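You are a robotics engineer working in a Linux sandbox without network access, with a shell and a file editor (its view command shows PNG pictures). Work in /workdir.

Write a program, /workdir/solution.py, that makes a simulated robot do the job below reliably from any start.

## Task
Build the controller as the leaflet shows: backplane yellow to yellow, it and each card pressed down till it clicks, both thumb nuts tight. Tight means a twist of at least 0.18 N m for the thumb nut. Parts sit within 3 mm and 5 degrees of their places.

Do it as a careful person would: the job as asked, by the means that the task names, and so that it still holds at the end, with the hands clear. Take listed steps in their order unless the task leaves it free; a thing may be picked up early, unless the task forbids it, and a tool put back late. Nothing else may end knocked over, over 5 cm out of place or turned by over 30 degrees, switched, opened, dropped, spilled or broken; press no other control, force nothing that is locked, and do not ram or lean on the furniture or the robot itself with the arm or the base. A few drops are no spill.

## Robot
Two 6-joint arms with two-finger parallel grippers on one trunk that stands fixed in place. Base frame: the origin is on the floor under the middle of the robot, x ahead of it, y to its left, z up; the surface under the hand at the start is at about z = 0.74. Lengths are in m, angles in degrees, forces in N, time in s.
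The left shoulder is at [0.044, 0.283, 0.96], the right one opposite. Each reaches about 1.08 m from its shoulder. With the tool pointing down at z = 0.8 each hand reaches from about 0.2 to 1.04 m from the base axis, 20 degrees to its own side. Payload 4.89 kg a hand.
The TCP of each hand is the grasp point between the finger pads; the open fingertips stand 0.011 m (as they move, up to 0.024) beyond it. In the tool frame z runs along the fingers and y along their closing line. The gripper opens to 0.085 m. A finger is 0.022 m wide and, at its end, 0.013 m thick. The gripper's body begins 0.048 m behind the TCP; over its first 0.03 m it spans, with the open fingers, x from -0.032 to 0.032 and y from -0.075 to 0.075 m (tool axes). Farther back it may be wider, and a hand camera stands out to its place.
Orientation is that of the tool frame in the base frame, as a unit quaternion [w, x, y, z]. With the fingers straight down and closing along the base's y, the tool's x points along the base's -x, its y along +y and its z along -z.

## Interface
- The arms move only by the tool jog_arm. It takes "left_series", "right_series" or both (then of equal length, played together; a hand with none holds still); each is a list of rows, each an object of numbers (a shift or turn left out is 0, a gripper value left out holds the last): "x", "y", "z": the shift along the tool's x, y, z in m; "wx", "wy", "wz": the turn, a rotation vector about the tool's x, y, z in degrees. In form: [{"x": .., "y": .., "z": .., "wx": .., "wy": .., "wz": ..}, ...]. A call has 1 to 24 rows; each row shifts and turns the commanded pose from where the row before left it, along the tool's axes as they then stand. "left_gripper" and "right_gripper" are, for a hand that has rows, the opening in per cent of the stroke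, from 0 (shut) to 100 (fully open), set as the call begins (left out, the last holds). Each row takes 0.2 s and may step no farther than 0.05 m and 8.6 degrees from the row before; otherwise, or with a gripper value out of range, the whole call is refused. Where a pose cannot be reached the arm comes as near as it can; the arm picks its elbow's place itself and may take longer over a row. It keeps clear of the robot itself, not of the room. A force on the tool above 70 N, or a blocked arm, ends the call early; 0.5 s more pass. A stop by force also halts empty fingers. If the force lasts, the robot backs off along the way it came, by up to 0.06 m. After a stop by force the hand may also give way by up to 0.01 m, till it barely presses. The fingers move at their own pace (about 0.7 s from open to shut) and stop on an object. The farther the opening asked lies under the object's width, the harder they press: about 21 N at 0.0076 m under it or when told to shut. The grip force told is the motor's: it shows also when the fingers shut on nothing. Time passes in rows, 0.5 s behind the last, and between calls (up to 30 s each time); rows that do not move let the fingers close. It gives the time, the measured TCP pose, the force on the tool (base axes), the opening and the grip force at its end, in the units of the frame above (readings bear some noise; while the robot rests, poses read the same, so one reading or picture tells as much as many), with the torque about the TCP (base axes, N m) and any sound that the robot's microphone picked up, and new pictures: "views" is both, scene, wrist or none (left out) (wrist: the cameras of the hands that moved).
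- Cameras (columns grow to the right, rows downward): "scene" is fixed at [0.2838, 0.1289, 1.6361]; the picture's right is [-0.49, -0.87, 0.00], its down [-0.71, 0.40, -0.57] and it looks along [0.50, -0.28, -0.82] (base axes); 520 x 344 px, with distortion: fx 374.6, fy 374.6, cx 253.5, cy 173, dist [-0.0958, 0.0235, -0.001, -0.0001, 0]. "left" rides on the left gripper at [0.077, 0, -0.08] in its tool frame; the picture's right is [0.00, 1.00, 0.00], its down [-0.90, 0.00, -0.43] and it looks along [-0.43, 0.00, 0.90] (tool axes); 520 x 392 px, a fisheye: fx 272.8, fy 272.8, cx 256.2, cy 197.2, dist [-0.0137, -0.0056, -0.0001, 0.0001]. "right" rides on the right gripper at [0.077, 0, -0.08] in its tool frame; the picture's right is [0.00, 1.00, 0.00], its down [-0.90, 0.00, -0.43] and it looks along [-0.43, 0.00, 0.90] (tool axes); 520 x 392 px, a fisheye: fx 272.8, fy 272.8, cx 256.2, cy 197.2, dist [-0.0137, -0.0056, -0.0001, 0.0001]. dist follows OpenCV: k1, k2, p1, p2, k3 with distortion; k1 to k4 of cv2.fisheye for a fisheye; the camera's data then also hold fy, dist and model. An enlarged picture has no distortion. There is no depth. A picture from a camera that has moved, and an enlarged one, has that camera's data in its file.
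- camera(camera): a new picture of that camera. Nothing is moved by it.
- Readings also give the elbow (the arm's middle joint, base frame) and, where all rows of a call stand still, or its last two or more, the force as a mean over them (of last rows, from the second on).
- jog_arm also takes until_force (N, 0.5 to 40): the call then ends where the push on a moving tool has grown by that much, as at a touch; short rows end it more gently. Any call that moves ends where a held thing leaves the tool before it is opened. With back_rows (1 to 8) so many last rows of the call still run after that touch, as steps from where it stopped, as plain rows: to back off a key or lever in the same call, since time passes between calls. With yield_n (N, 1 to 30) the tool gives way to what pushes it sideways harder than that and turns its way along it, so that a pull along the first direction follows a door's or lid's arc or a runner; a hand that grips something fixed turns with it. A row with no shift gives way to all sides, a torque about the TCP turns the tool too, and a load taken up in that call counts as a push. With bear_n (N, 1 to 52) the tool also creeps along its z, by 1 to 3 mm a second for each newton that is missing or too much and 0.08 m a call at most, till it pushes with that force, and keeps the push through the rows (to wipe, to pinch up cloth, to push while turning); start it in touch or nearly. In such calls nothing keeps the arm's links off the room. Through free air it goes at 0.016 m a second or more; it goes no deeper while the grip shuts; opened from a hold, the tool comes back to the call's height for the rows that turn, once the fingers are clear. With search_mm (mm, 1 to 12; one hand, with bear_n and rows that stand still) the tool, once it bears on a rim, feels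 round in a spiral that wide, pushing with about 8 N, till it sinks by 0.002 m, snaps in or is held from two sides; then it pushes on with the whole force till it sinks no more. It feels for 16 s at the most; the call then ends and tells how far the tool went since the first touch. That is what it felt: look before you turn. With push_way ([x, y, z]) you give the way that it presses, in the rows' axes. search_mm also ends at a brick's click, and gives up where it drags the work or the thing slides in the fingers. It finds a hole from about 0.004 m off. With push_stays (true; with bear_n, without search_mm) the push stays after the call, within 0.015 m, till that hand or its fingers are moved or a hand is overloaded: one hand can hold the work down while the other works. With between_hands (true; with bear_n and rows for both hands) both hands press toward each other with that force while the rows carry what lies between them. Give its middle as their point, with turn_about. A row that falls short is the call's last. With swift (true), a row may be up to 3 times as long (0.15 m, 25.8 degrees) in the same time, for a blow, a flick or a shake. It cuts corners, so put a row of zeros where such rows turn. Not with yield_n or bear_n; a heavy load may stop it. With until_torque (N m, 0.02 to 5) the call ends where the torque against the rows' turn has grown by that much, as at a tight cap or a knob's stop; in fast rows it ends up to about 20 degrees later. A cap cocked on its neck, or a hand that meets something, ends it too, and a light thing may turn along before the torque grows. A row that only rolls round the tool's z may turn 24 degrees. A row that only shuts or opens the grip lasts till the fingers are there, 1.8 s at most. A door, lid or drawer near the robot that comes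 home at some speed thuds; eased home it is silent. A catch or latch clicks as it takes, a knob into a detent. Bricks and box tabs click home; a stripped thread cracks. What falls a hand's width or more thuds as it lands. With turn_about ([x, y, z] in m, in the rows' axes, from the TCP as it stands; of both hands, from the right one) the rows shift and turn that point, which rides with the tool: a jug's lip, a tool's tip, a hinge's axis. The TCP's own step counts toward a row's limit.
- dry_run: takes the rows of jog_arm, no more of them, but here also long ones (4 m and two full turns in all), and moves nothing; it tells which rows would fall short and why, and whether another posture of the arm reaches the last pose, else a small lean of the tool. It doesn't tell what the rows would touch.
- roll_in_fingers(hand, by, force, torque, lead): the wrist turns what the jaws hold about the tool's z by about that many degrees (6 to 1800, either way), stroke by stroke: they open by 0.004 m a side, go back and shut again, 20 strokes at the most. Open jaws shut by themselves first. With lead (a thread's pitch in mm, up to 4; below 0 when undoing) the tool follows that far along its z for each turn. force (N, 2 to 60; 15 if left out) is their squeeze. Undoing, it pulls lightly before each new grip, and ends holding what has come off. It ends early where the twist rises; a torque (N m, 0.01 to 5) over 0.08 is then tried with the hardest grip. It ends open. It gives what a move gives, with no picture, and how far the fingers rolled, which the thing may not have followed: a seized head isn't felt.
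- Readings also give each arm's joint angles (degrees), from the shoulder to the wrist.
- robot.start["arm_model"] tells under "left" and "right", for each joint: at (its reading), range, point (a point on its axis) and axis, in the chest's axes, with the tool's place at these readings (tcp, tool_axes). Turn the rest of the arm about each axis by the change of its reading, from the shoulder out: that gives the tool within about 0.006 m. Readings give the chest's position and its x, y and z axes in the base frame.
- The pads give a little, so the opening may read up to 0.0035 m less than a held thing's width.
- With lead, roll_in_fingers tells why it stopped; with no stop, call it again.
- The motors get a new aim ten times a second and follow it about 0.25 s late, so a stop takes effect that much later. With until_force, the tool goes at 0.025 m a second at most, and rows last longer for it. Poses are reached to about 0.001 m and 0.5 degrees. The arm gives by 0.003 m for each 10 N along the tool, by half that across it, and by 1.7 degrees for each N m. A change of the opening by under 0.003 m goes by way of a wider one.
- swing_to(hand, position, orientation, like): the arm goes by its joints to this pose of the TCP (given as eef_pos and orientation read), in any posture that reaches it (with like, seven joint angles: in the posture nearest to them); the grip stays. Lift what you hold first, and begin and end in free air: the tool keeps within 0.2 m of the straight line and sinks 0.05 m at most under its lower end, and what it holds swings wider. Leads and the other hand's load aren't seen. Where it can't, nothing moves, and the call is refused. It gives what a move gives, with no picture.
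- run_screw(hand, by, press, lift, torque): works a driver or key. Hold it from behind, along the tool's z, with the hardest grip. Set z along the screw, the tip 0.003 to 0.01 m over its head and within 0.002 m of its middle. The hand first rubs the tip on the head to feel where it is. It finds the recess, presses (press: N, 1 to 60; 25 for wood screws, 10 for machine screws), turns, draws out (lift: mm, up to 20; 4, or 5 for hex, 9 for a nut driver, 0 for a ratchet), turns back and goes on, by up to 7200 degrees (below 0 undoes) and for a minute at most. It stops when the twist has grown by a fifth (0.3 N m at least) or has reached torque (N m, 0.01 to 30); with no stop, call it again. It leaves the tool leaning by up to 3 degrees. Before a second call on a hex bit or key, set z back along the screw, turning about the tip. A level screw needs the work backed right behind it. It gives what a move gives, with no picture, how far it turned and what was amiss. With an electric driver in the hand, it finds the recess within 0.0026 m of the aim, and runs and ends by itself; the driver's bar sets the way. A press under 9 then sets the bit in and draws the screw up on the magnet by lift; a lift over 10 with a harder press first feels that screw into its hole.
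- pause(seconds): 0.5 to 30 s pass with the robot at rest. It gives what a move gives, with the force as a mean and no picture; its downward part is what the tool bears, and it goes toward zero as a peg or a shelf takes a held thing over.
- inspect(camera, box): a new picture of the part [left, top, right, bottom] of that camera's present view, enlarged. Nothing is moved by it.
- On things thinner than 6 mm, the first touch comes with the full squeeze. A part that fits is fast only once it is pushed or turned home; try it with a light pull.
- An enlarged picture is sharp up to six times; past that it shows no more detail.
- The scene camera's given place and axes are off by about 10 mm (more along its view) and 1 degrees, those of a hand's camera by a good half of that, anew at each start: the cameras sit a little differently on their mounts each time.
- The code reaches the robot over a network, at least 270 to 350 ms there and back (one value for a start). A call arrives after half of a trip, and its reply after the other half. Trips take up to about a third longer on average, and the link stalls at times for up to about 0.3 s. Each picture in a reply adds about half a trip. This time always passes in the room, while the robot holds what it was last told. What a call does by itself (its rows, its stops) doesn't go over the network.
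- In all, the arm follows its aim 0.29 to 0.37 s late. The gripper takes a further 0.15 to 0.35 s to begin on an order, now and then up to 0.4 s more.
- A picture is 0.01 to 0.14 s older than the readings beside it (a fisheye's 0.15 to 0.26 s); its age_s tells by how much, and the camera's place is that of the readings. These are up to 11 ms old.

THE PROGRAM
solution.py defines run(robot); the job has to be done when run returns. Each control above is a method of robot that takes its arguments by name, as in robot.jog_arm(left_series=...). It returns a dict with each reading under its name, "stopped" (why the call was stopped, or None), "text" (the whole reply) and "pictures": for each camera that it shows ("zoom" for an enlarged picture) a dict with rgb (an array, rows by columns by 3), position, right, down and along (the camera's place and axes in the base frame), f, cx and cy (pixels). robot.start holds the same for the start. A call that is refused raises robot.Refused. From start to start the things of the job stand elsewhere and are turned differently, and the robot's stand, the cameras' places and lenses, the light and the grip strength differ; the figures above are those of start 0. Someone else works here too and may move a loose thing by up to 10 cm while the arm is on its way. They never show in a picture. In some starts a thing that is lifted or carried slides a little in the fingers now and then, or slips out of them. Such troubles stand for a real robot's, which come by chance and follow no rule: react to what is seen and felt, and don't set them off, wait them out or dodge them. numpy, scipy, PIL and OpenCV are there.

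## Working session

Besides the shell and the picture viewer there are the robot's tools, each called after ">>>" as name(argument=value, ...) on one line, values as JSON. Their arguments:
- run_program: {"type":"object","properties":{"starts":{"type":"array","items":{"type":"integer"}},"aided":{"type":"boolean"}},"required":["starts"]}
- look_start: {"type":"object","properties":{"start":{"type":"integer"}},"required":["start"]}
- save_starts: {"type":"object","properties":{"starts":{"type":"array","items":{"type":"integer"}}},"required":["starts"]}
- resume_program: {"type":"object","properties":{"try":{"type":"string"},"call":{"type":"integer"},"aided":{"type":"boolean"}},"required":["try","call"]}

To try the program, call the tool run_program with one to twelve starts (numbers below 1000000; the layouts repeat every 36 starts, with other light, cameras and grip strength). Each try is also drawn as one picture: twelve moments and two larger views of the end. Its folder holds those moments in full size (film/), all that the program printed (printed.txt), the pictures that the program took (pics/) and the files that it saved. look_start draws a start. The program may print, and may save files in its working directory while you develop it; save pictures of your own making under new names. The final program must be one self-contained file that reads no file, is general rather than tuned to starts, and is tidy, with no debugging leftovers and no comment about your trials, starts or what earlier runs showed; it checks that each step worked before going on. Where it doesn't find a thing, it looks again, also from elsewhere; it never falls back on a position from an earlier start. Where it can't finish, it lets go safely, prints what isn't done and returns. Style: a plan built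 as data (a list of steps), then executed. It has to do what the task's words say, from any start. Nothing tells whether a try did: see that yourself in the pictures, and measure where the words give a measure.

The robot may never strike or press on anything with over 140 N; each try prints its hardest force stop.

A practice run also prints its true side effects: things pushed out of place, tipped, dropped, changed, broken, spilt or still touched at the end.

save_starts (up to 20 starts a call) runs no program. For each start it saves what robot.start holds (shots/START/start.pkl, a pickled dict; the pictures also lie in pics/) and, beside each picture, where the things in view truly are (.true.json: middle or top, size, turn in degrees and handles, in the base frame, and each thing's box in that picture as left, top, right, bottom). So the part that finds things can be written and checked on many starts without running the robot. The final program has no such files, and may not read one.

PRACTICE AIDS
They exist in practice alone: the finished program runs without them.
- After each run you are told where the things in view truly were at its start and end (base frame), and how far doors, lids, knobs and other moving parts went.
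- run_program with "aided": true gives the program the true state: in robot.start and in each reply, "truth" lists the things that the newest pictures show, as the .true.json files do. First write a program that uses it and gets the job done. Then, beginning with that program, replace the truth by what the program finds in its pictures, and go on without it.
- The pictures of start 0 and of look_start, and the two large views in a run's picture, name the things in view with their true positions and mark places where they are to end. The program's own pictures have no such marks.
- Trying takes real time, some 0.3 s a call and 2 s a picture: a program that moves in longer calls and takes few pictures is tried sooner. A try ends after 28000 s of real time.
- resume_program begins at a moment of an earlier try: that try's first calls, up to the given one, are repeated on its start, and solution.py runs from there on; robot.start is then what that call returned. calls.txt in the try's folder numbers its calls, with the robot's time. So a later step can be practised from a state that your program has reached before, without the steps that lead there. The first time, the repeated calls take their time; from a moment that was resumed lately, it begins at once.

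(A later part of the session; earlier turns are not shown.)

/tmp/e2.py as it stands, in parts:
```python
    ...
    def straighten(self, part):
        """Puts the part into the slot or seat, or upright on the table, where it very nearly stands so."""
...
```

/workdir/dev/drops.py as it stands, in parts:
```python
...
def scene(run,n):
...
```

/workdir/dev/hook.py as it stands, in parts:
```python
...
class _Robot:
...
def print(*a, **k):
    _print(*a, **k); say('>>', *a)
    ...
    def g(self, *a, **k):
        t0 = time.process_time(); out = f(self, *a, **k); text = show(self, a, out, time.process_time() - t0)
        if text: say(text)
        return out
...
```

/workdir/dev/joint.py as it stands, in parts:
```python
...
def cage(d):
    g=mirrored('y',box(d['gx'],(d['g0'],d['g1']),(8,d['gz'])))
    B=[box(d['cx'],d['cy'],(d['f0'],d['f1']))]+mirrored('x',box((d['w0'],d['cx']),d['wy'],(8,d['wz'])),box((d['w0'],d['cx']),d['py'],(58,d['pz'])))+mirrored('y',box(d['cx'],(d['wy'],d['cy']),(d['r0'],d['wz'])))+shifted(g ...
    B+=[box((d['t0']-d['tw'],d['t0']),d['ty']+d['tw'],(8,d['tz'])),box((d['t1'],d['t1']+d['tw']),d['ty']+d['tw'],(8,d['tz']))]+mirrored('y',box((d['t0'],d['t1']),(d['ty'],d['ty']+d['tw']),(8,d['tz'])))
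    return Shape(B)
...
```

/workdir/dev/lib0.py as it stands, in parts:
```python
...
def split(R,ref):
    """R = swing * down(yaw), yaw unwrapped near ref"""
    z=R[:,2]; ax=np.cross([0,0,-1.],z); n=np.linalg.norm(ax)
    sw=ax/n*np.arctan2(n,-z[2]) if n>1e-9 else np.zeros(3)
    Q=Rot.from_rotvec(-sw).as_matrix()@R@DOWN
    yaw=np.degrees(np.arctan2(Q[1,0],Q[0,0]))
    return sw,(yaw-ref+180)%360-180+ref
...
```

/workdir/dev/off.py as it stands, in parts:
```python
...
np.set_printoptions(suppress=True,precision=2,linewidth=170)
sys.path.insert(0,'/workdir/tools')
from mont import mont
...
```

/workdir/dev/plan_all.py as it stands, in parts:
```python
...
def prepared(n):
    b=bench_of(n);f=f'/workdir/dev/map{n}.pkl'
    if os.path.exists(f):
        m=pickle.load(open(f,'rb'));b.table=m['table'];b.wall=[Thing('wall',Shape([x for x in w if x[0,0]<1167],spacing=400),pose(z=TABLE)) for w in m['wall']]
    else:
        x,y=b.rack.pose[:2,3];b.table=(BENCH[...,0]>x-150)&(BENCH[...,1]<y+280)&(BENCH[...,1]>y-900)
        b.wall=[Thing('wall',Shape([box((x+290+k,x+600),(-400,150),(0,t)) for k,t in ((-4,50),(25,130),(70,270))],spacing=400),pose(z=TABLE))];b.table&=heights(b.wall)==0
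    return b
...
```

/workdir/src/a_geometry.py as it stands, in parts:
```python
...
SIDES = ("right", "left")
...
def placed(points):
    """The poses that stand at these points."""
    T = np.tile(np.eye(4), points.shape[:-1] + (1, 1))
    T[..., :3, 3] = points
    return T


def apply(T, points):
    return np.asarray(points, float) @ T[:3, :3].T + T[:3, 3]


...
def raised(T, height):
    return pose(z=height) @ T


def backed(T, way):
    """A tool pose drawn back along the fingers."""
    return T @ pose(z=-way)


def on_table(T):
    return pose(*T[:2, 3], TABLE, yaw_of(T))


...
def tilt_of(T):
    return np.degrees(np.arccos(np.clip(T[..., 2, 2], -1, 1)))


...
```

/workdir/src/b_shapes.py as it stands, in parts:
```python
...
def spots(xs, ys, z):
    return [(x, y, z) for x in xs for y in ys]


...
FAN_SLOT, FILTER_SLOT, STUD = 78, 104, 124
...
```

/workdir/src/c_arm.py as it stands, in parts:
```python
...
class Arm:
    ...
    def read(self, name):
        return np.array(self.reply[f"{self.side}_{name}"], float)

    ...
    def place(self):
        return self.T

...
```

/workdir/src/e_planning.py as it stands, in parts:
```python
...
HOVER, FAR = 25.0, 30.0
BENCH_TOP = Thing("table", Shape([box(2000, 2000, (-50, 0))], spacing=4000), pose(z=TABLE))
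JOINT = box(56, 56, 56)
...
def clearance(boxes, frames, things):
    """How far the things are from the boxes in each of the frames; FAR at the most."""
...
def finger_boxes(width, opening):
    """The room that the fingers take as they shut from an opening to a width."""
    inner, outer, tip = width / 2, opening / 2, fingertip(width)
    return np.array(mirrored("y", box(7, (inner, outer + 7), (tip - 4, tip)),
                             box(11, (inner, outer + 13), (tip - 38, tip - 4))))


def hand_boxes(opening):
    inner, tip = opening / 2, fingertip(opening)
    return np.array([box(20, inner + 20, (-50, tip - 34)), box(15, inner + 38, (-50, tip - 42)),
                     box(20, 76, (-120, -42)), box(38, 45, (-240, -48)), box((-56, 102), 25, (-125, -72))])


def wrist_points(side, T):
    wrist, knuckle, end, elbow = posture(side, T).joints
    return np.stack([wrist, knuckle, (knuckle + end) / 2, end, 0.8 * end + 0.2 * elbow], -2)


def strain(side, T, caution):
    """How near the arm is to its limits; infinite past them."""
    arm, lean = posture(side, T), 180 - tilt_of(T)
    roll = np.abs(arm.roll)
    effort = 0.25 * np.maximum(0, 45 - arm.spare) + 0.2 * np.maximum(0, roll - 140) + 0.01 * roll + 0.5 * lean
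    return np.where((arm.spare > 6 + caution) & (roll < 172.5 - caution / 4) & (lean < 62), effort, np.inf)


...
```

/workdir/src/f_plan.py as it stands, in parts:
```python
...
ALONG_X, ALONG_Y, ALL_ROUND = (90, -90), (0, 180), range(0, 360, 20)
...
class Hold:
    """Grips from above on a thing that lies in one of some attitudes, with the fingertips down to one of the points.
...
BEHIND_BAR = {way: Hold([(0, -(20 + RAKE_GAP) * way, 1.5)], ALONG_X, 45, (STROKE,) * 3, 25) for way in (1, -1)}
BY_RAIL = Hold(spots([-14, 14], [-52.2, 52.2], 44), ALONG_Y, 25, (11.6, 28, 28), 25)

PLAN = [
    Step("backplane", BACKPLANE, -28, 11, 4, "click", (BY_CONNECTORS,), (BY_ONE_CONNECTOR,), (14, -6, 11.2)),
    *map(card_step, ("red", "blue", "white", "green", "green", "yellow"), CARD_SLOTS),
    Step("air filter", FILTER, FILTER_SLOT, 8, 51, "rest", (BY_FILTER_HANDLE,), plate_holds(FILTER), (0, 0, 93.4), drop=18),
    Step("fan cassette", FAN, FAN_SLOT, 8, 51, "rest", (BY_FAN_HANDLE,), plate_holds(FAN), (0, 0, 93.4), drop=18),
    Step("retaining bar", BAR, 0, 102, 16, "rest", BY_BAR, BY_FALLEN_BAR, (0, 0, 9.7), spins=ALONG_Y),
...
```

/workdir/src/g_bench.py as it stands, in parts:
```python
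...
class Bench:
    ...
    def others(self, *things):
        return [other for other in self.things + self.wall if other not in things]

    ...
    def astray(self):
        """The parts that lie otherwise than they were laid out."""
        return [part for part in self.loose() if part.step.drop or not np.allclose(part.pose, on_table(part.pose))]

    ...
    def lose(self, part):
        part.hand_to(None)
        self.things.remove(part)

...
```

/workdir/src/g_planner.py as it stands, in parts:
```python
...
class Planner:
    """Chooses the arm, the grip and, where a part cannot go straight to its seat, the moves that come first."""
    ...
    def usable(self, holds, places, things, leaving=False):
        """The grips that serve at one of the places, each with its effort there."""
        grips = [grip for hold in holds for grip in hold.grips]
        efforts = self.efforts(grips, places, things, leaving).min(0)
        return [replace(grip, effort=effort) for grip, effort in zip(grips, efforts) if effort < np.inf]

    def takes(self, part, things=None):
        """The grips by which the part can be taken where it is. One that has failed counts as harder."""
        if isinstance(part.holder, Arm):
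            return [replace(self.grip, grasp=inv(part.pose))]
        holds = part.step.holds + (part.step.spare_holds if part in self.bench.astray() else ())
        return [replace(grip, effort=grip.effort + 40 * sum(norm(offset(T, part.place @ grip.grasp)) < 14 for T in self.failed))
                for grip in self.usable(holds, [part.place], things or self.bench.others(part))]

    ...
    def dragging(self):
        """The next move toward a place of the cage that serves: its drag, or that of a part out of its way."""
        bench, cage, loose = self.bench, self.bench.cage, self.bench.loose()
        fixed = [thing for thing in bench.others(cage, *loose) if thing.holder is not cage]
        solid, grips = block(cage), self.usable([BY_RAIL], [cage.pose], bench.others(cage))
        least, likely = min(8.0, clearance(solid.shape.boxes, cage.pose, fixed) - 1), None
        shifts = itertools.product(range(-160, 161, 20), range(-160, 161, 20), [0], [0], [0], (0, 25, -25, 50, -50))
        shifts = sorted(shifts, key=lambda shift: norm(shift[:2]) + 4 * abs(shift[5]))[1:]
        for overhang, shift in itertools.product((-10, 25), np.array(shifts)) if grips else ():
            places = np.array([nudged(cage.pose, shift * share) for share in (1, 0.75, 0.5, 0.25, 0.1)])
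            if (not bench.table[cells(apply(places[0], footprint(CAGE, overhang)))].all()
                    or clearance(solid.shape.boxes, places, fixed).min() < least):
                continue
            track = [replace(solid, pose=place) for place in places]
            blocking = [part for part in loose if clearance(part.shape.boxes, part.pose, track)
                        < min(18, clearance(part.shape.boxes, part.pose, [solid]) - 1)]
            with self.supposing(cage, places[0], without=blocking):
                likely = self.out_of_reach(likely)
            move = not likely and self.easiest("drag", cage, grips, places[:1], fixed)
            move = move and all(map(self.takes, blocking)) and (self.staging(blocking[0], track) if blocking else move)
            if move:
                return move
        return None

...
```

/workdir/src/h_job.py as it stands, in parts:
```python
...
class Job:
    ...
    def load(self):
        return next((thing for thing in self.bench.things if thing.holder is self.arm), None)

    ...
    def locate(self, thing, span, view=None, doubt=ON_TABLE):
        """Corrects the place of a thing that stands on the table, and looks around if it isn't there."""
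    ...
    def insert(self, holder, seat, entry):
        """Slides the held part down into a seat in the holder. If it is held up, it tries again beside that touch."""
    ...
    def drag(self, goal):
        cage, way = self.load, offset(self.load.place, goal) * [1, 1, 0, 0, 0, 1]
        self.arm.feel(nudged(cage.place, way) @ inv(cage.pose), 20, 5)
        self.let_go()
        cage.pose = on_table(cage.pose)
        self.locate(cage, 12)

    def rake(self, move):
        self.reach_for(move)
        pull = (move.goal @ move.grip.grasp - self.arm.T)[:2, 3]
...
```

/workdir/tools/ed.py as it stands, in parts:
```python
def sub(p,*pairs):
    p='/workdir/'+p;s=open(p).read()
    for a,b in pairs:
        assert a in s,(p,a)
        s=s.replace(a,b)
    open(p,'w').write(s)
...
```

View /workdir/v/a.png

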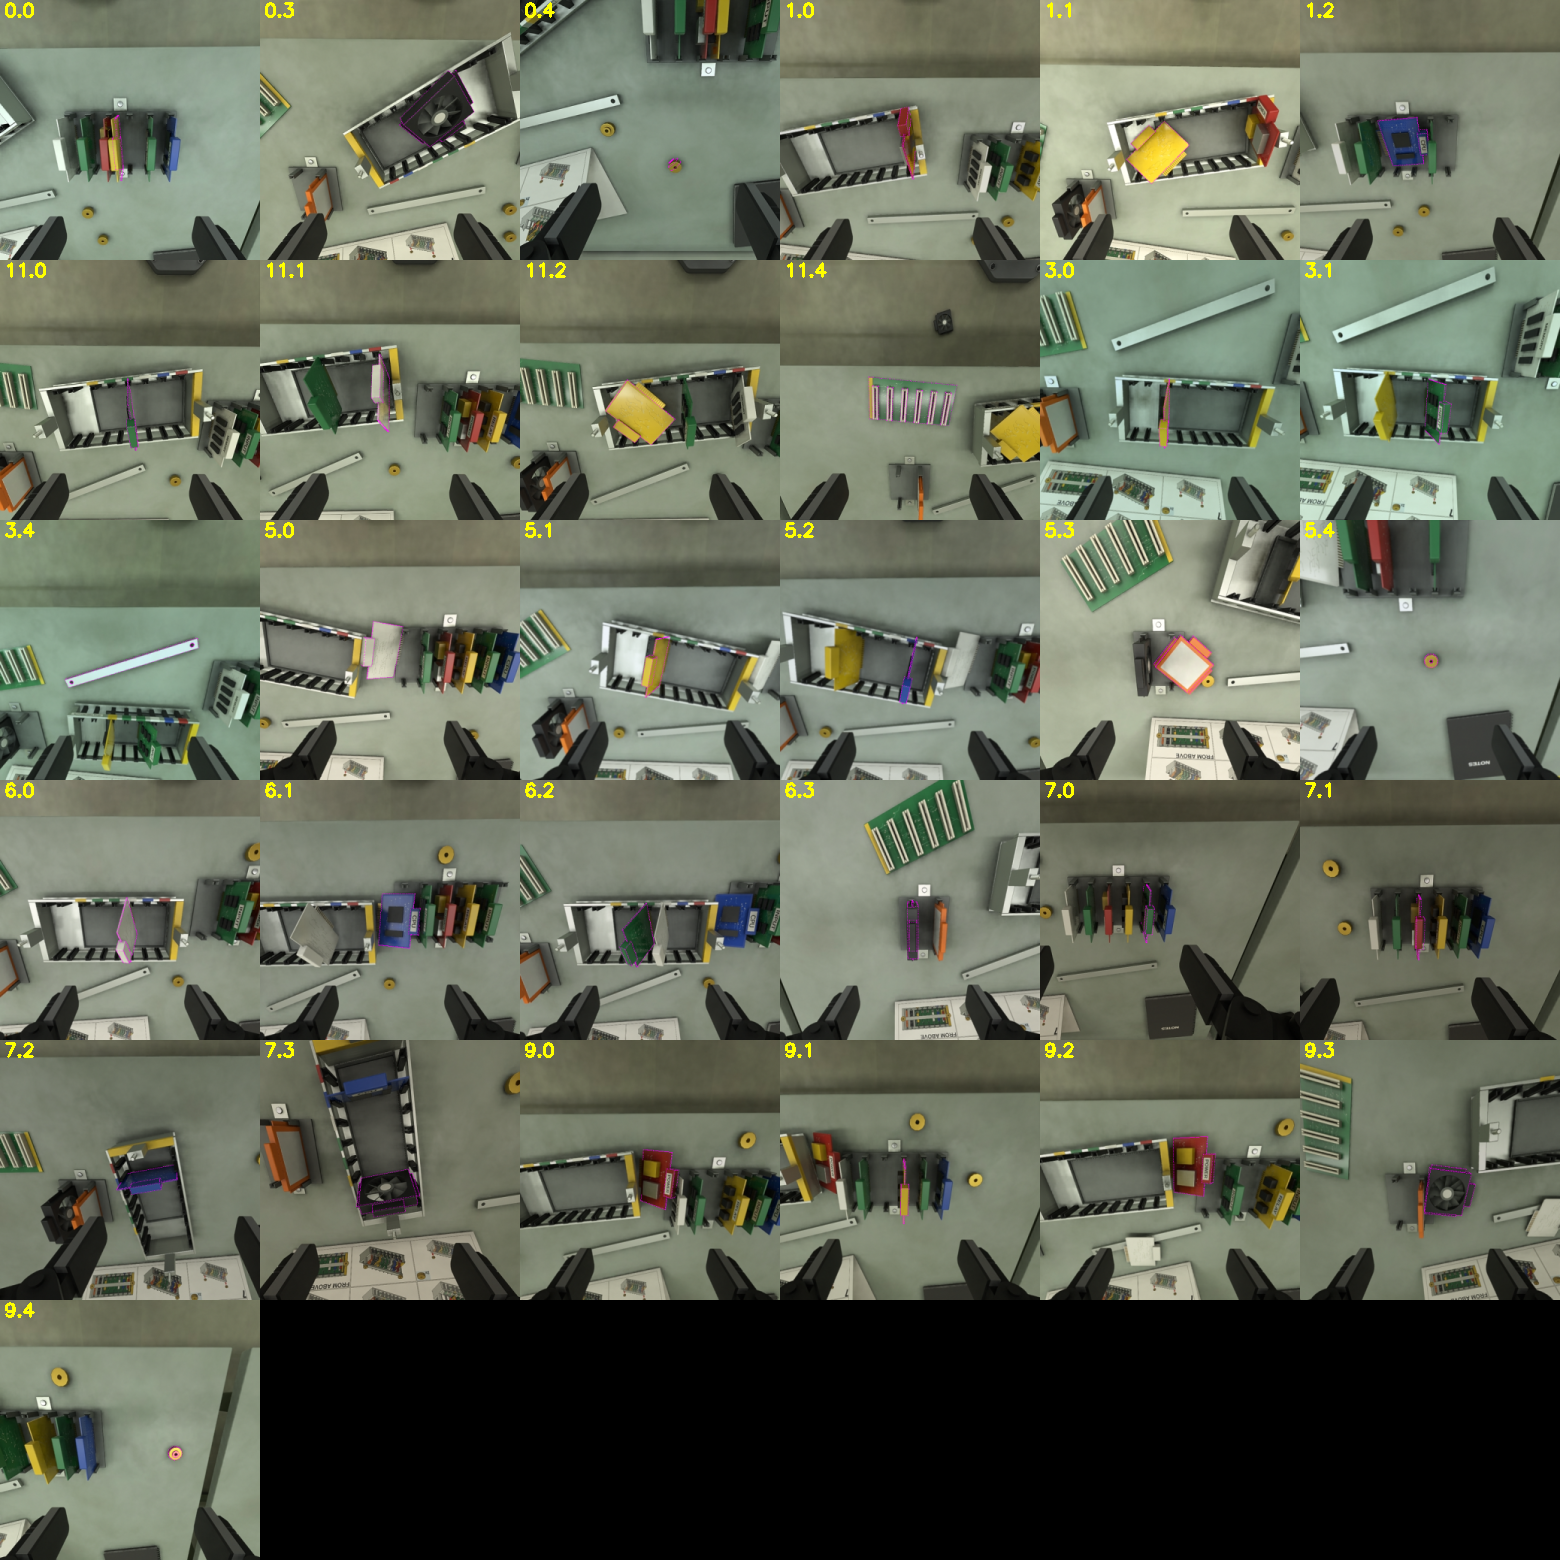

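```bash
cd /workdir && cat > dev/drops4.py <<'EOF'
exec(open('/workdir/dev/drops.py').read().split("if __name__")[0])
exec(open('/workdir/dev/plan_all.py').read().split("if __name__")[0].split('\n',1)[1])
def stages(part,things,holds):
    for k,hold in enumerate(holds):
        for side in SIDES:
            T=part.place@np.array([g.grasp for g in hold.grips if g.side==side]);ok=strain(side,T,0)<np.inf;c=[ok.sum()]
            f,h=finger_boxes(hold.width,hold.opening),hand_boxes(hold.opening);solid=things+[BENCH_TOP]
            ok&=(strain(side,backed(T,HOVER),0)<np.inf)&(strain(side,raised(T,hold.rise),0)<np.inf);c+=[ok.sum()]
            ok&=clearance(f,T,[BENCH_TOP])>.4;c+=[ok.sum()]
            if not ok.any(): continue
            cf,ch,cw=clearance(f,T,things),clearance(h,T,solid),clearance(JOINT[None],placed(wrist_points(side,T)),solid).min(1)
            m=np.minimum(cf-1,np.minimum(ch-3,cw-8));i=np.where(ok,m,-99).argmax()
            if m[i]>-8: print('   hold',k,side,'w',round(hold.width),[int(x) for x in c],f'best finger {cf[i]:.1f} hand {ch[i]:.1f} wrist {cw[i]:.1f} lean {180-tilt_of(T[i]):.0f}')
for a in eval(sys.argv[1]):
    f=f'/workdir/dev/found{a}.pkl'
    s,n=a.split('.');b,V,part,at,t=scene(f'027_start{s}',n);t0=time.time();m=prepared(int(s));b.table,b.wall=m.table,m.wall
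    part.pose=pickle.load(open(f,'rb'))[0];b.things.append(part);b.straighten(part);p=Planner(b);out=[]
    print(a,part.name,'takes',len(p.takes(part)),'handle at',apply(part.place,(0,0,80)).round(),'foot',part.place[:3,3].round())
    stages(part,b.others(part),part.step.holds+part.step.spare_holds)
EOF
OMP_NUM_THREADS=1 python3 dev/drops4.py "['0.3','1.1','1.2','11.2','5.0','6.1','9.3']"
```

```text
0.3 fan cassette takes 0 handle at [ 719. -114.  767.] foot [ 675. -168.  806.]Traceback (most recent call last):
  File "/workdir/dev/drops4.py", line 19, in <module>
    stages(part,b.others(part),part.step.holds+part.step.spare_holds)
    ~~~~~~^^^^^^^^^^^^^^^^^^^^^^^^^^^^^^^^^^^^^^^^^^^^^^^^^^^^^^^^^^^
  File "/workdir/dev/drops4.py", line 6, in stages
    T=part.place@np.array([g.grasp for g in hold.grips if g.side==side]);ok=strain(side,T,0)<np.inf;c=[ok.sum()]
      ~~~~~~~~~~^~~~~~~~~~~~~~~~~~~~~~~~~~~~~~~~~~~~~~~~~~~~~~~~~~~~~~~~
ValueError: matmul: Input operand 1 has a mismatch in its core dimension 0, with gufunc signature (n?,k),(k,m?)->(n?,m?) (size 0 is different from 4)
```

```bash
cd /workdir && sed -i 's/        for side in SIDES:/        for side in SIDES if hold.grips else ():/' dev/drops4.py && cat >> dev/drops4.py <<'EOF'
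for k in (1,2,7,8): print(PLAN[k].name,[len(h.grips)//2 for h in PLAN[k].spare_holds])
EOF
OMP_NUM_THREADS=1 python3 dev/drops4.py "['0.3','1.1','1.2','11.2','5.0','6.1','9.3']"
```

```text
0.3 fan cassette takes 0 handle at [ 719. -114.  767.] foot [ 675. -168.  806.]
1.1 yellow card takes 0 handle at [ 756. -250.  767.] foot [ 805. -192.  794.]
1.2 blue card takes 0 handle at [781. 190. 766.] foot [787. 110. 765.]
11.2 yellow card takes 0 handle at [ 731. -301.  799.] foot [ 669. -251.  802.]
5.0 white card takes 0 handle at [719.  -4. 794.] foot [730.  58. 745.]
   hold 1 right w 48 [36, 34, 34] best finger 0.1 hand 2.2 wrist 30.0 lean 23
   hold 1 left w 48 [40, 40, 40] best finger 0.1 hand 2.2 wrist 30.0 lean 23
   hold 2 right w 48 [50, 46, 46] best finger -2.6 hand -0.6 wrist 30.0 lean 23
   hold 2 left w 48 [66, 66, 66] best finger -2.6 hand -0.6 wrist 30.0 lean 23
6.1 blue card takes 0 handle at [753. -64. 780.] foot [ 754. -139.  752.]
   hold 3 right w 48 [42, 42, 42] best finger -7.0 hand -3.9 wrist 30.0 lean 35
   hold 3 left w 48 [40, 40, 40] best finger -7.0 hand -3.9 wrist 30.0 lean 35
9.3 fan cassette takes 0 handle at [ 945. -415.  749.] foot [ 935. -494.  756.]
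red card [52, 96, 48, 86, 38, 142, 10, 10, 120, 120, 120]
blue card [52, 96, 52, 96, 38, 142, 10, 10, 120, 120, 120]
air filter [42, 96, 42, 96, 38, 142, 16, 16, 108, 108, 118]
fan cassette [0, 58, 0, 58, 38, 142, 0, 0, 108, 108, 118]
```

```bash
cd /workdir && cat > /tmp/e3.py <<'EOF'
import sys;sys.path.insert(0,'/workdir/tools')
from ed import *
sub('src/f_plan.py',("BY_RAIL = Hold(spots([-14, 14], [-52.2, 52.2], 44), ALONG_Y, 25, (11.6, 28, 28), 25)",
"BY_RAIL = [Hold(spots([x], [-52.2, 52.2], 44), ALONG_Y, 25, (11.6, 28, 28), 25, effort=abs(x))\n           for x in (-14, 14, 42, FAN_SLOT, FILTER_SLOT)]"))
sub('src/g_planner.py',("self.usable([BY_RAIL], [cage.pose]","self.usable(BY_RAIL, [cage.pose]"))
sub('src/h_job.py',("""        cage.pose = on_table(cage.pose)
        self.locate(cage, 12)
""","""        cage.pose = on_table(cage.pose)
        for part in self.bench.astray():
            self.bench.lose(part)
        self.locate(cage, 12)
"""))
EOF
python3 /tmp/e3.py; python3 tools/build.py dev/hook.py dev/inject.py && python3 -c "import solution"
```

```text
(no output)
```

>>> run_program(starts=[15,17,19,22,24,25,26,27,29,31,32,33], aided=true)

```text
start 15: the program ran to its end; ended at 1093 s after 384 calls; force stops 0; side effects: none; picture: runs/029_start15/film.png
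truly, at the start (base frame, m): card cage middle [0.81, -0.102, 0.799], turned -77.0 degrees; fan cassette middle [0.91, -0.405, 0.792], turned -90.0 degrees; air filter middle [0.91, -0.355, 0.792], turned -90.0 degrees; retaining bar middle [0.934, -0.195, 0.745], turned -90.0 degrees; backplane middle [0.719, -0.413, 0.746], turned 108.0 degrees; red plug-in card middle [0.79, 0.129, 0.788], turned -90.0 degrees; blue plug-in card middle [0.79, 0.234, 0.788], turned -90.0 degrees; white plug-in card middle [0.79, 0.064, 0.788], turned -90.0 degrees; green plug-in card middle [0.79, 0.2, 0.788], turned -90.0 degrees; green plug-in card middle [0.79, 0.098, 0.788], turned -90.0 degrees; yellow plug-in card middle [0.79, 0.164, 0.788], turned -90.0 degrees; thumb nut middle [0.977, -0.153, 0.747], turned -77.0 degrees; thumb nut middle [0.671, -0.13, 0.747], turned 3.0 degrees
truly, at the end (base frame, m): card cage middle [0.81, -0.102, 0.799], turned -77.0 degrees; fan cassette middle [0.91, -0.405, 0.792], turned -90.0 degrees; air filter middle [0.91, -0.355, 0.792], turned -90.0 degrees; retaining bar middle [0.934, -0.195, 0.745], turned -90.0 degrees; backplane middle [0.804, -0.075, 0.757], turned -77.0 degrees; red plug-in card middle [0.789, -0.01, 0.799], turned -77.0 degrees; blue plug-in card middle [0.795, -0.034, 0.799], turned -77.0 degrees; white plug-in card middle [0.778, 0.057, 0.77], turned -74.0 degrees; green plug-in card middle [0.79, 0.2, 0.788], turned -90.0 degrees; green plug-in card middle [0.79, 0.1, 0.788], turned -90.0 degrees; yellow plug-in card middle [0.79, 0.164, 0.788], turned -90.0 degrees; thumb nut middle [0.913, -0.606, 0.754], turned 81.0 degrees; thumb nut middle [0.671, -0.13, 0.747], turned 3.0 degrees
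Trouble: the part slipped out of the fingers.
Trouble: the part slipped out of the fingers.
Trouble: the part slipped out of the fingers.
Stopped: the next part is out of reach.
Not done: white card, green card, green card, yellow card, air filter, fan cassette, retaining bar, thumb nut, thumb nut

start 17: the program ran to its end; ended at 1514 s after 593 calls; force stops 0; side effects: none; picture: runs/029_start17/film.png
truly, at the start (base frame, m): card cage middle [0.792, -0.189, 0.799], turned -99.0 degrees; fan cassette middle [0.91, -0.455, 0.792], turned -90.0 degrees; air filter middle [0.91, -0.405, 0.792], turned -90.0 degrees; retaining bar middle [0.931, -0.142, 0.745], turned 83.0 degrees; backplane middle [0.759, -0.533, 0.746], turned -178.0 degrees; red plug-in card middle [0.79, 0.079, 0.788], turned -90.0 degrees; blue plug-in card middle [0.79, 0.184, 0.788], turned -90.0 degrees; white plug-in card middle [0.79, 0.014, 0.788], turned -90.0 degrees; green plug-in card middle [0.79, 0.15, 0.788], turned -90.0 degrees; green plug-in card middle [0.79, 0.048, 0.788], turned -90.0 degrees; yellow plug-in card middle [0.79, 0.114, 0.788], turned -90.0 degrees; thumb nut middle [0.937, 0.179, 0.747], turned -98.0 degrees; thumb nut middle [0.953, -0.311, 0.747], turned -93.0 degrees
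truly, at the end (base frame, m): card cage middle [0.792, -0.188, 0.799], turned -99.0 degrees; fan cassette middle [0.779, -0.265, 0.795], turned -98.0 degrees; air filter middle [0.775, -0.29, 0.795], turned -98.0 degrees; retaining bar middle [0.841, -0.15, 0.844], turned 64.0 degrees; backplane middle [0.796, -0.16, 0.757], turned -98.0 degrees; red plug-in card middle [0.806, -0.094, 0.799], turned -99.0 degrees; blue plug-in card middle [0.802, -0.119, 0.799], turned -99.0 degrees; white plug-in card middle [0.798, -0.146, 0.799], turned -99.0 degrees; green plug-in card middle [0.794, -0.174, 0.799], turned -99.0 degrees; green plug-in card middle [0.79, -0.202, 0.799], turned -98.0 degrees; yellow plug-in card middle [0.785, -0.232, 0.799], turned -99.0 degrees; thumb nut middle [0.81, -0.065, 0.859], turned 83.0 degrees; thumb nut middle [0.926, -0.3, 0.747], turned -31.0 degrees; leaflet middle [1.004, 0.032, 0.816], turned -108.0 degrees
Trouble: the part slipped out of the fingers.
Trouble: the part slipped out of the fingers.
Trouble: the part slipped out of the fingers.
Trouble: the part slipped out of the fingers.
Trouble: the part slipped out of the fingers.

start 19: the program ran to its end; ended at 1293 s after 446 calls; force stops 0; side effects: none; picture: runs/029_start19/film.png
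truly, at the start (base frame, m): card cage middle [0.836, -0.055, 0.799], turned -93.0 degrees; fan cassette middle [0.96, -0.355, 0.792], turned -90.0 degrees; air filter middle [0.96, -0.305, 0.792], turned -90.0 degrees; retaining bar middle [0.956, -0.021, 0.745], turned -94.0 degrees; backplane middle [0.815, -0.34, 0.746], turned -106.0 degrees; red plug-in card middle [0.84, 0.179, 0.788], turned -90.0 degrees; blue plug-in card middle [0.84, 0.284, 0.788], turned -90.0 degrees; white plug-in card middle [0.84, 0.114, 0.788], turned -90.0 degrees; green plug-in card middle [0.84, 0.25, 0.788], turned -90.0 degrees; green plug-in card middle [0.84, 0.148, 0.788], turned -90.0 degrees; yellow plug-in card middle [0.84, 0.214, 0.788], turned -90.0 degrees; thumb nut middle [0.754, 0.203, 0.747], turned 145.0 degrees; thumb nut middle [0.944, 0.311, 0.747], turned -34.0 degrees
truly, at the end (base frame, m): card cage middle [0.777, -0.056, 0.799], turned -93.0 degrees; fan cassette middle [0.96, -0.355, 0.792], turned -90.0 degrees; air filter middle [0.96, -0.305, 0.792], turned -90.0 degrees; retaining bar middle [0.956, -0.021, 0.745], turned -94.0 degrees; backplane middle [0.779, -0.028, 0.757], turned -94.0 degrees; red plug-in card middle [0.783, 0.039, 0.799], turned -93.0 degrees; blue plug-in card middle [0.782, 0.014, 0.799], turned -93.0 degrees; white plug-in card middle [0.838, 0.107, 0.774], turned -90.0 degrees; green plug-in card middle [0.84, 0.25, 0.788], turned -90.0 degrees; green plug-in card middle [0.84, 0.148, 0.788], turned -90.0 degrees; yellow plug-in card middle [0.84, 0.214, 0.788], turned -90.0 degrees; thumb nut middle [0.759, 0.25, 0.747], turned 141.0 degrees; thumb nut middle [0.731, 0.149, 0.747], turned -34.0 degrees
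Trouble: the part slipped out of the fingers.
Trouble: the backplane lay elsewhere.
Trouble: the part slipped out of the fingers.
Stopped: the next part is out of reach.
Not done: white card, green card, green card, yellow card, air filter, fan cassette, retaining bar, thumb nut, thumb nut

start 22: the program ran to its end; ended at 1436 s after 503 calls; force stops 0; side effects: none; picture: runs/029_start22/film.png
truly, at the start (base frame, m): card cage middle [0.75, -0.199, 0.799], turned -80.0 degrees; fan cassette middle [0.86, -0.455, 0.792], turned -90.0 degrees; air filter middle [0.86, -0.405, 0.792], turned -90.0 degrees; retaining bar middle [0.81, -0.028, 0.745], turned 180.0 degrees; backplane middle [0.688, -0.517, 0.746], turned 38.0 degrees; red plug-in card middle [0.74, 0.079, 0.788], turned -90.0 degrees; blue plug-in card middle [0.74, 0.184, 0.788], turned -90.0 degrees; white plug-in card middle [0.74, 0.014, 0.788], turned -90.0 degrees; green plug-in card middle [0.74, 0.15, 0.788], turned -90.0 degrees; green plug-in card middle [0.74, 0.048, 0.788], turned -90.0 degrees; yellow plug-in card middle [0.74, 0.114, 0.788], turned -90.0 degrees; thumb nut middle [0.933, -0.283, 0.747], turned 131.0 degrees; thumb nut middle [0.89, 0.097, 0.747], turned -166.0 degrees
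truly, at the end (base frame, m): card cage middle [0.748, -0.199, 0.799], turned -80.0 degrees; fan cassette middle [0.762, -0.275, 0.795], turned -80.0 degrees; air filter middle [0.766, -0.301, 0.795], turned 100.0 degrees; retaining bar middle [0.749, -0.199, 0.847], turned -80.0 degrees; backplane middle [0.744, -0.171, 0.757], turned -80.0 degrees; red plug-in card middle [0.732, -0.105, 0.799], turned -80.0 degrees; blue plug-in card middle [0.736, -0.13, 0.799], turned -80.0 degrees; white plug-in card middle [0.741, -0.157, 0.799], turned -80.0 degrees; green plug-in card middle [0.746, -0.185, 0.799], turned -80.0 degrees; green plug-in card middle [0.751, -0.212, 0.799], turned -80.0 degrees; yellow plug-in card middle [0.756, -0.242, 0.799], turned -80.0 degrees; thumb nut middle [0.727, -0.077, 0.859], turned -56.0 degrees; thumb nut middle [0.77, -0.321, 0.859], turned -58.0 degrees; short blue capsule middle [0.734, 0.8, 0.825], turned 180.0 degrees
Trouble: the part slipped out of the fingers.
Trouble: the part slipped out of the fingers.
The controller is built.

start 24: the program ran to its end; ended at 986 s after 377 calls; force stops 0; side effects: none; picture: runs/029_start24/film.png
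truly, at the start (base frame, m): card cage middle [0.709, -0.234, 0.799], turned 105.0 degrees; fan cassette middle [0.86, -0.455, 0.792], turned -90.0 degrees; air filter middle [0.86, -0.405, 0.792], turned -90.0 degrees; retaining bar middle [0.88, -0.212, 0.745], turned -97.0 degrees; backplane middle [0.704, -0.501, 0.746], turned -69.0 degrees; red plug-in card middle [0.74, 0.079, 0.788], turned -90.0 degrees; blue plug-in card middle [0.74, 0.184, 0.788], turned -90.0 degrees; white plug-in card middle [0.74, 0.014, 0.788], turned -90.0 degrees; green plug-in card middle [0.74, 0.15, 0.788], turned -90.0 degrees; green plug-in card middle [0.74, 0.048, 0.788], turned -90.0 degrees; yellow plug-in card middle [0.74, 0.114, 0.788], turned -90.0 degrees; thumb nut middle [0.941, -0.108, 0.747], turned 167.0 degrees; thumb nut middle [0.947, -0.277, 0.747], turned -106.0 degrees
truly, at the end (base frame, m): card cage middle [0.709, -0.233, 0.799], turned 105.0 degrees; fan cassette middle [0.86, -0.455, 0.792], turned -90.0 degrees; air filter middle [0.879, -0.315, 0.754], turned -7.0 degrees; retaining bar middle [0.88, -0.212, 0.745], turned -97.0 degrees; backplane middle [0.717, -0.26, 0.757], turned 105.0 degrees; red plug-in card middle [0.734, -0.325, 0.799], turned 105.0 degrees; blue plug-in card middle [0.728, -0.301, 0.799], turned 105.0 degrees; white plug-in card middle [0.72, -0.274, 0.799], turned 105.0 degrees; green plug-in card middle [0.713, -0.247, 0.799], turned 105.0 degrees; green plug-in card middle [0.706, -0.22, 0.799], turned 105.0 degrees; yellow plug-in card middle [0.698, -0.19, 0.799], turned 105.0 degrees; thumb nut middle [0.82, -0.121, 0.747], turned 167.0 degrees; thumb nut middle [0.947, -0.277, 0.747], turned -106.0 degrees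; short blue capsule middle [0.734, 0.8, 0.825], turned -180.0 degrees
Trouble: the part slipped out of the fingers.
Trouble: the part slipped out of the fingers.
Trouble: the part slipped out of the fingers.
Trouble: the part slipped out of the fingers.
Stopped: the next part is out of reach.
Not done: air filter, fan cassette, retaining bar, thumb nut, thumb nut

start 25: the program ran to its end; ended at 1502 s after 529 calls; force stops 0; side effects: none; picture: runs/029_start25/film.png
truly, at the start (base frame, m): card cage middle [0.707, -0.12, 0.799], turned 95.0 degrees; fan cassette middle [0.86, -0.405, 0.792], turned -90.0 degrees; air filter middle [0.86, -0.355, 0.792], turned -90.0 degrees; retaining bar middle [0.955, -0.186, 0.745], turned 103.0 degrees; backplane middle [0.713, -0.398, 0.746], turned -60.0 degrees; red plug-in card middle [0.74, 0.129, 0.788], turned -90.0 degrees; blue plug-in card middle [0.74, 0.234, 0.788], turned -90.0 degrees; white plug-in card middle [0.74, 0.064, 0.788], turned -90.0 degrees; green plug-in card middle [0.74, 0.2, 0.788], turned -90.0 degrees; green plug-in card middle [0.74, 0.098, 0.788], turned -90.0 degrees; yellow plug-in card middle [0.74, 0.164, 0.788], turned -90.0 degrees; thumb nut middle [0.868, 0.014, 0.747], turned 128.0 degrees; thumb nut middle [0.848, 0.214, 0.747], turned -89.0 degrees
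truly, at the end (base frame, m): 
Trouble: the part slipped out of the fingers.
Trouble: the thumb nut lay elsewhere.
Trouble: the part slipped out of the fingers.
Trouble: the part slipped out of the fingers.

start 26: the program ran to its end; ended at 1503 s after 580 calls; force stops 0; side effects: none; picture: runs/029_start26/film.png
truly, at the start (base frame, m): card cage middle [0.809, -0.283, 0.799], turned -108.0 degrees; fan cassette middle [0.91, -0.555, 0.792], turned -90.0 degrees; air filter middle [0.91, -0.505, 0.792], turned -90.0 degrees; retaining bar middle [0.951, -0.225, 0.745], turned -84.0 degrees; backplane middle [0.764, -0.538, 0.746], turned 83.0 degrees; red plug-in card middle [0.79, -0.021, 0.788], turned -90.0 degrees; blue plug-in card middle [0.79, 0.084, 0.788], turned -90.0 degrees; white plug-in card middle [0.79, -0.086, 0.788], turned -90.0 degrees; green plug-in card middle [0.79, 0.05, 0.788], turned -90.0 degrees; green plug-in card middle [0.79, -0.052, 0.788], turned -90.0 degrees; yellow plug-in card middle [0.79, 0.014, 0.788], turned -90.0 degrees; thumb nut middle [0.986, 0.017, 0.747], turned 170.0 degrees; thumb nut middle [0.946, 0.107, 0.747], turned 22.0 degrees
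truly, at the end (base frame, m): card cage middle [0.81, -0.283, 0.799], turned -108.0 degrees; fan cassette middle [0.786, -0.357, 0.795], turned -109.0 degrees; air filter middle [0.777, -0.382, 0.795], turned -108.0 degrees; retaining bar middle [0.81, -0.283, 0.847], turned -108.0 degrees; backplane middle [0.819, -0.257, 0.757], turned -108.0 degrees; red plug-in card middle [0.84, -0.193, 0.799], turned -108.0 degrees; blue plug-in card middle [0.832, -0.217, 0.799], turned -108.0 degrees; white plug-in card middle [0.823, -0.243, 0.799], turned -108.0 degrees; green plug-in card middle [0.814, -0.27, 0.799], turned -108.0 degrees; green plug-in card middle [0.805, -0.296, 0.799], turned -108.0 degrees; yellow plug-in card middle [0.796, -0.325, 0.799], turned -108.0 degrees; thumb nut middle [0.734, -0.157, 0.747], turned -164.0 degrees; thumb nut middle [0.849, -0.165, 0.859], turned 148.0 degrees; short blue capsule middle [0.784, 0.7, 0.825], turned -180.0 degrees
Trouble: the part slipped out of the fingers.
Trouble: the part slipped out of the fingers.
Trouble: the part slipped out of the fingers.
Trouble: the part slipped out of the fingers.
Trouble: the part slipped out of the fingers.
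Trouble: the thumb nut lay elsewhere.
Trouble: the thumb nut lay elsewhere.
Trouble: the thumb nut lay elsewhere.
Trouble: the thumb nut lay elsewhere.

start 27: the program ran to its end; ended at 1501 s after 536 calls; force stops 0; side effects: none; picture: runs/029_start27/film.png
truly, at the start (base frame, m): card cage middle [0.747, -0.255, 0.799], turned -92.0 degrees; fan cassette middle [0.86, -0.505, 0.792], turned -90.0 degrees; air filter middle [0.86, -0.455, 0.792], turned -90.0 degrees; retaining bar middle [0.888, -0.122, 0.745], turned -96.0 degrees; backplane middle [0.704, -0.515, 0.746], turned 88.0 degrees; red plug-in card middle [0.74, 0.029, 0.788], turned -90.0 degrees; blue plug-in card middle [0.74, 0.134, 0.788], turned -90.0 degrees; white plug-in card middle [0.74, -0.036, 0.788], turned -90.0 degrees; green plug-in card middle [0.74, 0.1, 0.788], turned -90.0 degrees; green plug-in card middle [0.74, -0.002, 0.788], turned -90.0 degrees; yellow plug-in card middle [0.74, 0.064, 0.788], turned -90.0 degrees; thumb nut middle [0.643, 0.171, 0.747], turned 91.0 degrees; thumb nut middle [0.888, 0.174, 0.747], turned -33.0 degrees
truly, at the end (base frame, m): card cage middle [0.747, -0.255, 0.799], turned -92.0 degrees; fan cassette middle [0.86, -0.505, 0.792], turned -90.0 degrees; air filter middle [0.86, -0.455, 0.792], turned -90.0 degrees; retaining bar middle [0.888, -0.122, 0.745], turned -96.0 degrees; backplane middle [0.748, -0.227, 0.757], turned -92.0 degrees; red plug-in card middle [0.75, -0.16, 0.799], turned -92.0 degrees; blue plug-in card middle [0.749, -0.185, 0.799], turned -92.0 degrees; white plug-in card middle [0.748, -0.213, 0.799], turned -92.0 degrees; green plug-in card middle [0.747, -0.241, 0.799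], turned -92.0 degrees; green plug-in card middle [0.786, 0.258, 0.745], turned 0.0 degrees; yellow plug-in card middle [0.74, 0.064, 0.788], turned -90.0 degrees; thumb nut middle [0.643, 0.171, 0.747], turned 91.0 degrees; thumb nut middle [0.679, 0.239, 0.747], turned -33.0 degrees; notebook middle [1.14, 0.22, 0.746], turned -82.0 degrees
Trouble: the part slipped out of the fingers.
Trouble: the fingers missed the white card.
Trouble: the part slipped out of the fingers.

start 29: the program ran to its end; ended at 1529 s after 546 calls; force stops 0; side effects: none; picture: runs/029_start29/film.png
truly, at the start (base frame, m): card cage middle [0.727, -0.176, 0.799], turned -80.0 degrees; fan cassette middle [0.86, -0.455, 0.792], turned -90.0 degrees; air filter middle [0.86, -0.405, 0.792], turned -90.0 degrees; retaining bar middle [0.893, -0.22, 0.745], turned -73.0 degrees; backplane middle [0.693, -0.464, 0.746], turned -86.0 degrees; red plug-in card middle [0.74, 0.079, 0.788], turned -90.0 degrees; blue plug-in card middle [0.74, 0.184, 0.788], turned -90.0 degrees; white plug-in card middle [0.74, 0.014, 0.788], turned -90.0 degrees; green plug-in card middle [0.74, 0.15, 0.788], turned -90.0 degrees; green plug-in card middle [0.74, 0.048, 0.788], turned -90.0 degrees; yellow plug-in card middle [0.74, 0.114, 0.788], turned -90.0 degrees; thumb nut middle [0.869, 0.118, 0.747], turned 147.0 degrees; thumb nut middle [0.758, 0.306, 0.747], turned -89.0 degrees
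truly, at the end (base frame, m): card cage middle [0.702, -0.262, 0.799], turned -75.0 degrees; fan cassette middle [0.86, -0.455, 0.792], turned -90.0 degrees; air filter middle [0.86, -0.405, 0.792], turned -90.0 degrees; retaining bar middle [0.893, -0.22, 0.745], turned -73.0 degrees; backplane middle [0.695, -0.234, 0.757], turned -75.0 degrees; red plug-in card middle [0.678, -0.17, 0.799], turned -75.0 degrees; blue plug-in card middle [0.684, -0.194, 0.799], turned -75.0 degrees; white plug-in card middle [0.691, -0.221, 0.799], turned -75.0 degrees; green plug-in card middle [0.698, -0.248, 0.799], turned -75.0 degrees; green plug-in card middle [0.877, 0.294, 0.745], turned 0.0 degrees; yellow plug-in card middle [0.74, 0.114, 0.788], turned -90.0 degrees; thumb nut middle [0.662, 0.258, 0.747], turned 149.0 degrees; thumb nut middle [0.758, 0.306, 0.747], turned -89.0 degrees; notebook middle [1.14, 0.27, 0.746], turned -82.0 degrees; tape measure middle [1.15, 0.629, 0.773], turned -65.0 degrees
Trouble: the part slipped out of the fingers.
Trouble: the part slipped out of the fingers.
Trouble: the part slipped out of the fingers.
Trouble: the part slipped out of the fingers.
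Trouble: the green card is not in its seat.
Trouble: the part slipped out of the fingers.

start 31: the program ran to its end; ended at 1366 s after 476 calls; force stops 0; side effects: none; picture: runs/029_start31/film.png
truly, at the start (base frame, m): card cage middle [0.788, -0.278, 0.799], turned 88.0 degrees; fan cassette middle [0.91, -0.505, 0.792], turned -90.0 degrees; air filter middle [0.91, -0.455, 0.792], turned -90.0 degrees; retaining bar middle [0.964, -0.209, 0.745], turned 98.0 degrees; backplane middle [0.749, -0.606, 0.746], turned -109.0 degrees; red plug-in card middle [0.79, 0.029, 0.788], turned -90.0 degrees; blue plug-in card middle [0.79, 0.134, 0.788], turned -90.0 degrees; white plug-in card middle [0.79, -0.036, 0.788], turned -90.0 degrees; green plug-in card middle [0.79, 0.1, 0.788], turned -90.0 degrees; green plug-in card middle [0.79, -0.002, 0.788], turned -90.0 degrees; yellow plug-in card middle [0.79, 0.064, 0.788], turned -90.0 degrees; thumb nut middle [0.898, -0.188, 0.747], turned 155.0 degrees; thumb nut middle [0.69, 0.041, 0.747], turned -115.0 degrees
truly, at the end (base frame, m): card cage middle [0.73, -0.277, 0.799], turned 90.0 degrees; fan cassette middle [0.91, -0.505, 0.792], turned -90.0 degrees; air filter middle [0.91, -0.455, 0.792], turned -90.0 degrees; retaining bar middle [0.945, -0.212, 0.745], turned 98.0 degrees; backplane middle [0.73, -0.305, 0.757], turned 90.0 degrees; red plug-in card middle [0.729, -0.372, 0.799], turned 90.0 degrees; blue plug-in card middle [0.73, -0.347, 0.799], turned 90.0 degrees; white plug-in card middle [0.73, -0.319, 0.799], turned 90.0 degrees; green plug-in card middle [0.73, -0.291, 0.799], turned 90.0 degrees; green plug-in card middle [0.73, -0.263,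 0.799], turned 89.0 degrees; yellow plug-in card middle [0.8, 0.1, 0.769], turned -179.0 degrees; thumb nut middle [0.898, -0.188, 0.747], turned 155.0 degrees; thumb nut middle [0.69, 0.041, 0.747], turned -115.0 degrees; short blue capsule middle [0.784, 0.75, 0.825], turned -180.0 degrees
Trouble: the part slipped out of the fingers.
Trouble: the part slipped out of the fingers.
Trouble: the green card is not in its seat.
Trouble: the part slipped out of the fingers.
Stopped: the next part is out of reach.
Not done: yellow card, air filter, fan cassette, retaining bar, thumb nut, thumb nut

start 32: the program ran to its end; ended at 938 s after 327 calls; force stops 0; side effects: none; picture: runs/029_start32/film.png
truly, at the start (base frame, m): card cage middle [0.815, -0.286, 0.799], turned 84.0 degrees; fan cassette middle [0.91, -0.555, 0.792], turned -90.0 degrees; air filter middle [0.91, -0.505, 0.792], turned -90.0 degrees; retaining bar middle [0.962, -0.18, 0.745], turned 97.0 degrees; backplane middle [0.741, -0.584, 0.746], turned -115.0 degrees; red plug-in card middle [0.79, -0.021, 0.788], turned -90.0 degrees; blue plug-in card middle [0.79, 0.084, 0.788], turned -90.0 degrees; white plug-in card middle [0.79, -0.086, 0.788], turned -90.0 degrees; green plug-in card middle [0.79, 0.05, 0.788], turned -90.0 degrees; green plug-in card middle [0.79, -0.052, 0.788], turned -90.0 degrees; yellow plug-in card middle [0.79, 0.014, 0.788], turned -90.0 degrees; thumb nut middle [0.897, 0.082, 0.747], turned 35.0 degrees; thumb nut middle [0.889, -0.097, 0.747], turned 46.0 degrees
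truly, at the end (base frame, m): card cage middle [0.738, -0.301, 0.799], turned 87.0 degrees; fan cassette middle [0.91, -0.555, 0.792], turned -90.0 degrees; air filter middle [0.91, -0.505, 0.792], turned -90.0 degrees; retaining bar middle [0.941, -0.184, 0.745], turned 97.0 degrees; backplane middle [0.736, -0.329, 0.757], turned 87.0 degrees; red plug-in card middle [0.733, -0.396, 0.799], turned 86.0 degrees; blue plug-in card middle [0.734, -0.371, 0.799], turned 87.0 degrees; white plug-in card middle [0.735, -0.343, 0.799], turned 87.0 degrees; green plug-in card middle [0.801, 0.052, 0.788], turned -82.0 degrees; green plug-in card middle [0.79, -0.052, 0.788], turned -90.0 degrees; yellow plug-in card middle [0.79, 0.013, 0.788], turned -90.0 degrees; thumb nut middle [0.714, 0.168, 0.747], turned 155.0 degrees; thumb nut middle [0.889, -0.097, 0.747], turned 46.0 degrees; short blue capsule middle [0.784, 0.7, 0.825], turned 180.0 degrees
Trouble: the part slipped out of the fingers.
Trouble: the part slipped out of the fingers.
Stopped: the next part is out of reach.
Not done: green card, green card, yellow card, air filter, fan cassette, retaining bar, thumb nut, thumb nut

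start 33: the program ran to its end; ended at 1177 s after 426 calls; force stops 0; side effects: none; picture: runs/029_start33/film.png
truly, at the start (base frame, m): card cage middle [0.804, -0.167, 0.799], turned -85.0 degrees; fan cassette middle [0.91, -0.405, 0.792], turned -90.0 degrees; air filter middle [0.91, -0.355, 0.792], turned -90.0 degrees; retaining bar middle [0.936, -0.148, 0.745], turned -97.0 degrees; backplane middle [0.756, -0.479, 0.746], turned -6.0 degrees; red plug-in card middle [0.79, 0.129, 0.788], turned -90.0 degrees; blue plug-in card middle [0.79, 0.234, 0.788], turned -90.0 degrees; white plug-in card middle [0.79, 0.064, 0.788], turned -90.0 degrees; green plug-in card middle [0.79, 0.2, 0.788], turned -90.0 degrees; green plug-in card middle [0.79, 0.098, 0.788], turned -90.0 degrees; yellow plug-in card middle [0.79, 0.164, 0.788], turned -90.0 degrees; thumb nut middle [0.705, 0.016, 0.747], turned -101.0 degrees; thumb nut middle [1.011, -0.003, 0.747], turned 176.0 degrees
truly, at the end (base frame, m): card cage middle [0.802, -0.181, 0.799], turned -83.0 degrees; fan cassette middle [0.91, -0.405, 0.792], turned -90.0 degrees; air filter middle [0.91, -0.355, 0.792], turned -90.0 degrees; retaining bar middle [0.858, -0.606, 0.745], turned 180.0 degrees; backplane middle [0.799, -0.153, 0.757], turned -84.0 degrees; red plug-in card middle [0.792, -0.086, 0.799], turned -83.0 degrees; blue plug-in card middle [0.794, -0.111, 0.799], turned -84.0 degrees; white plug-in card middle [0.798, -0.139, 0.799], turned -84.0 degrees; green plug-in card middle [0.669, 0.08, 0.745], turned 69.0 degrees; green plug-in card middle [0.79, 0.098, 0.788], turned -90.0 degrees; yellow plug-in card middle [0.79, 0.164, 0.788], turned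 -90.0 degrees; thumb nut middle [0.705, 0.016, 0.747], turned -101.0 degrees; thumb nut middle [0.715, -0.353, 0.747], turned -22.0 degrees
Trouble: the part slipped out of the fingers.
Trouble: the thumb nut lay elsewhere.
Trouble: the part slipped out of the fingers.
Trouble: the part slipped out of the fingers.
Trouble: the white card is not in its seat.
Trouble: the part slipped out of the fingers.
Stopped: the next part is out of reach.
Not done: green card, green card, yellow card, air filter, fan cassette, retaining bar, thumb nut, thumb nut
```

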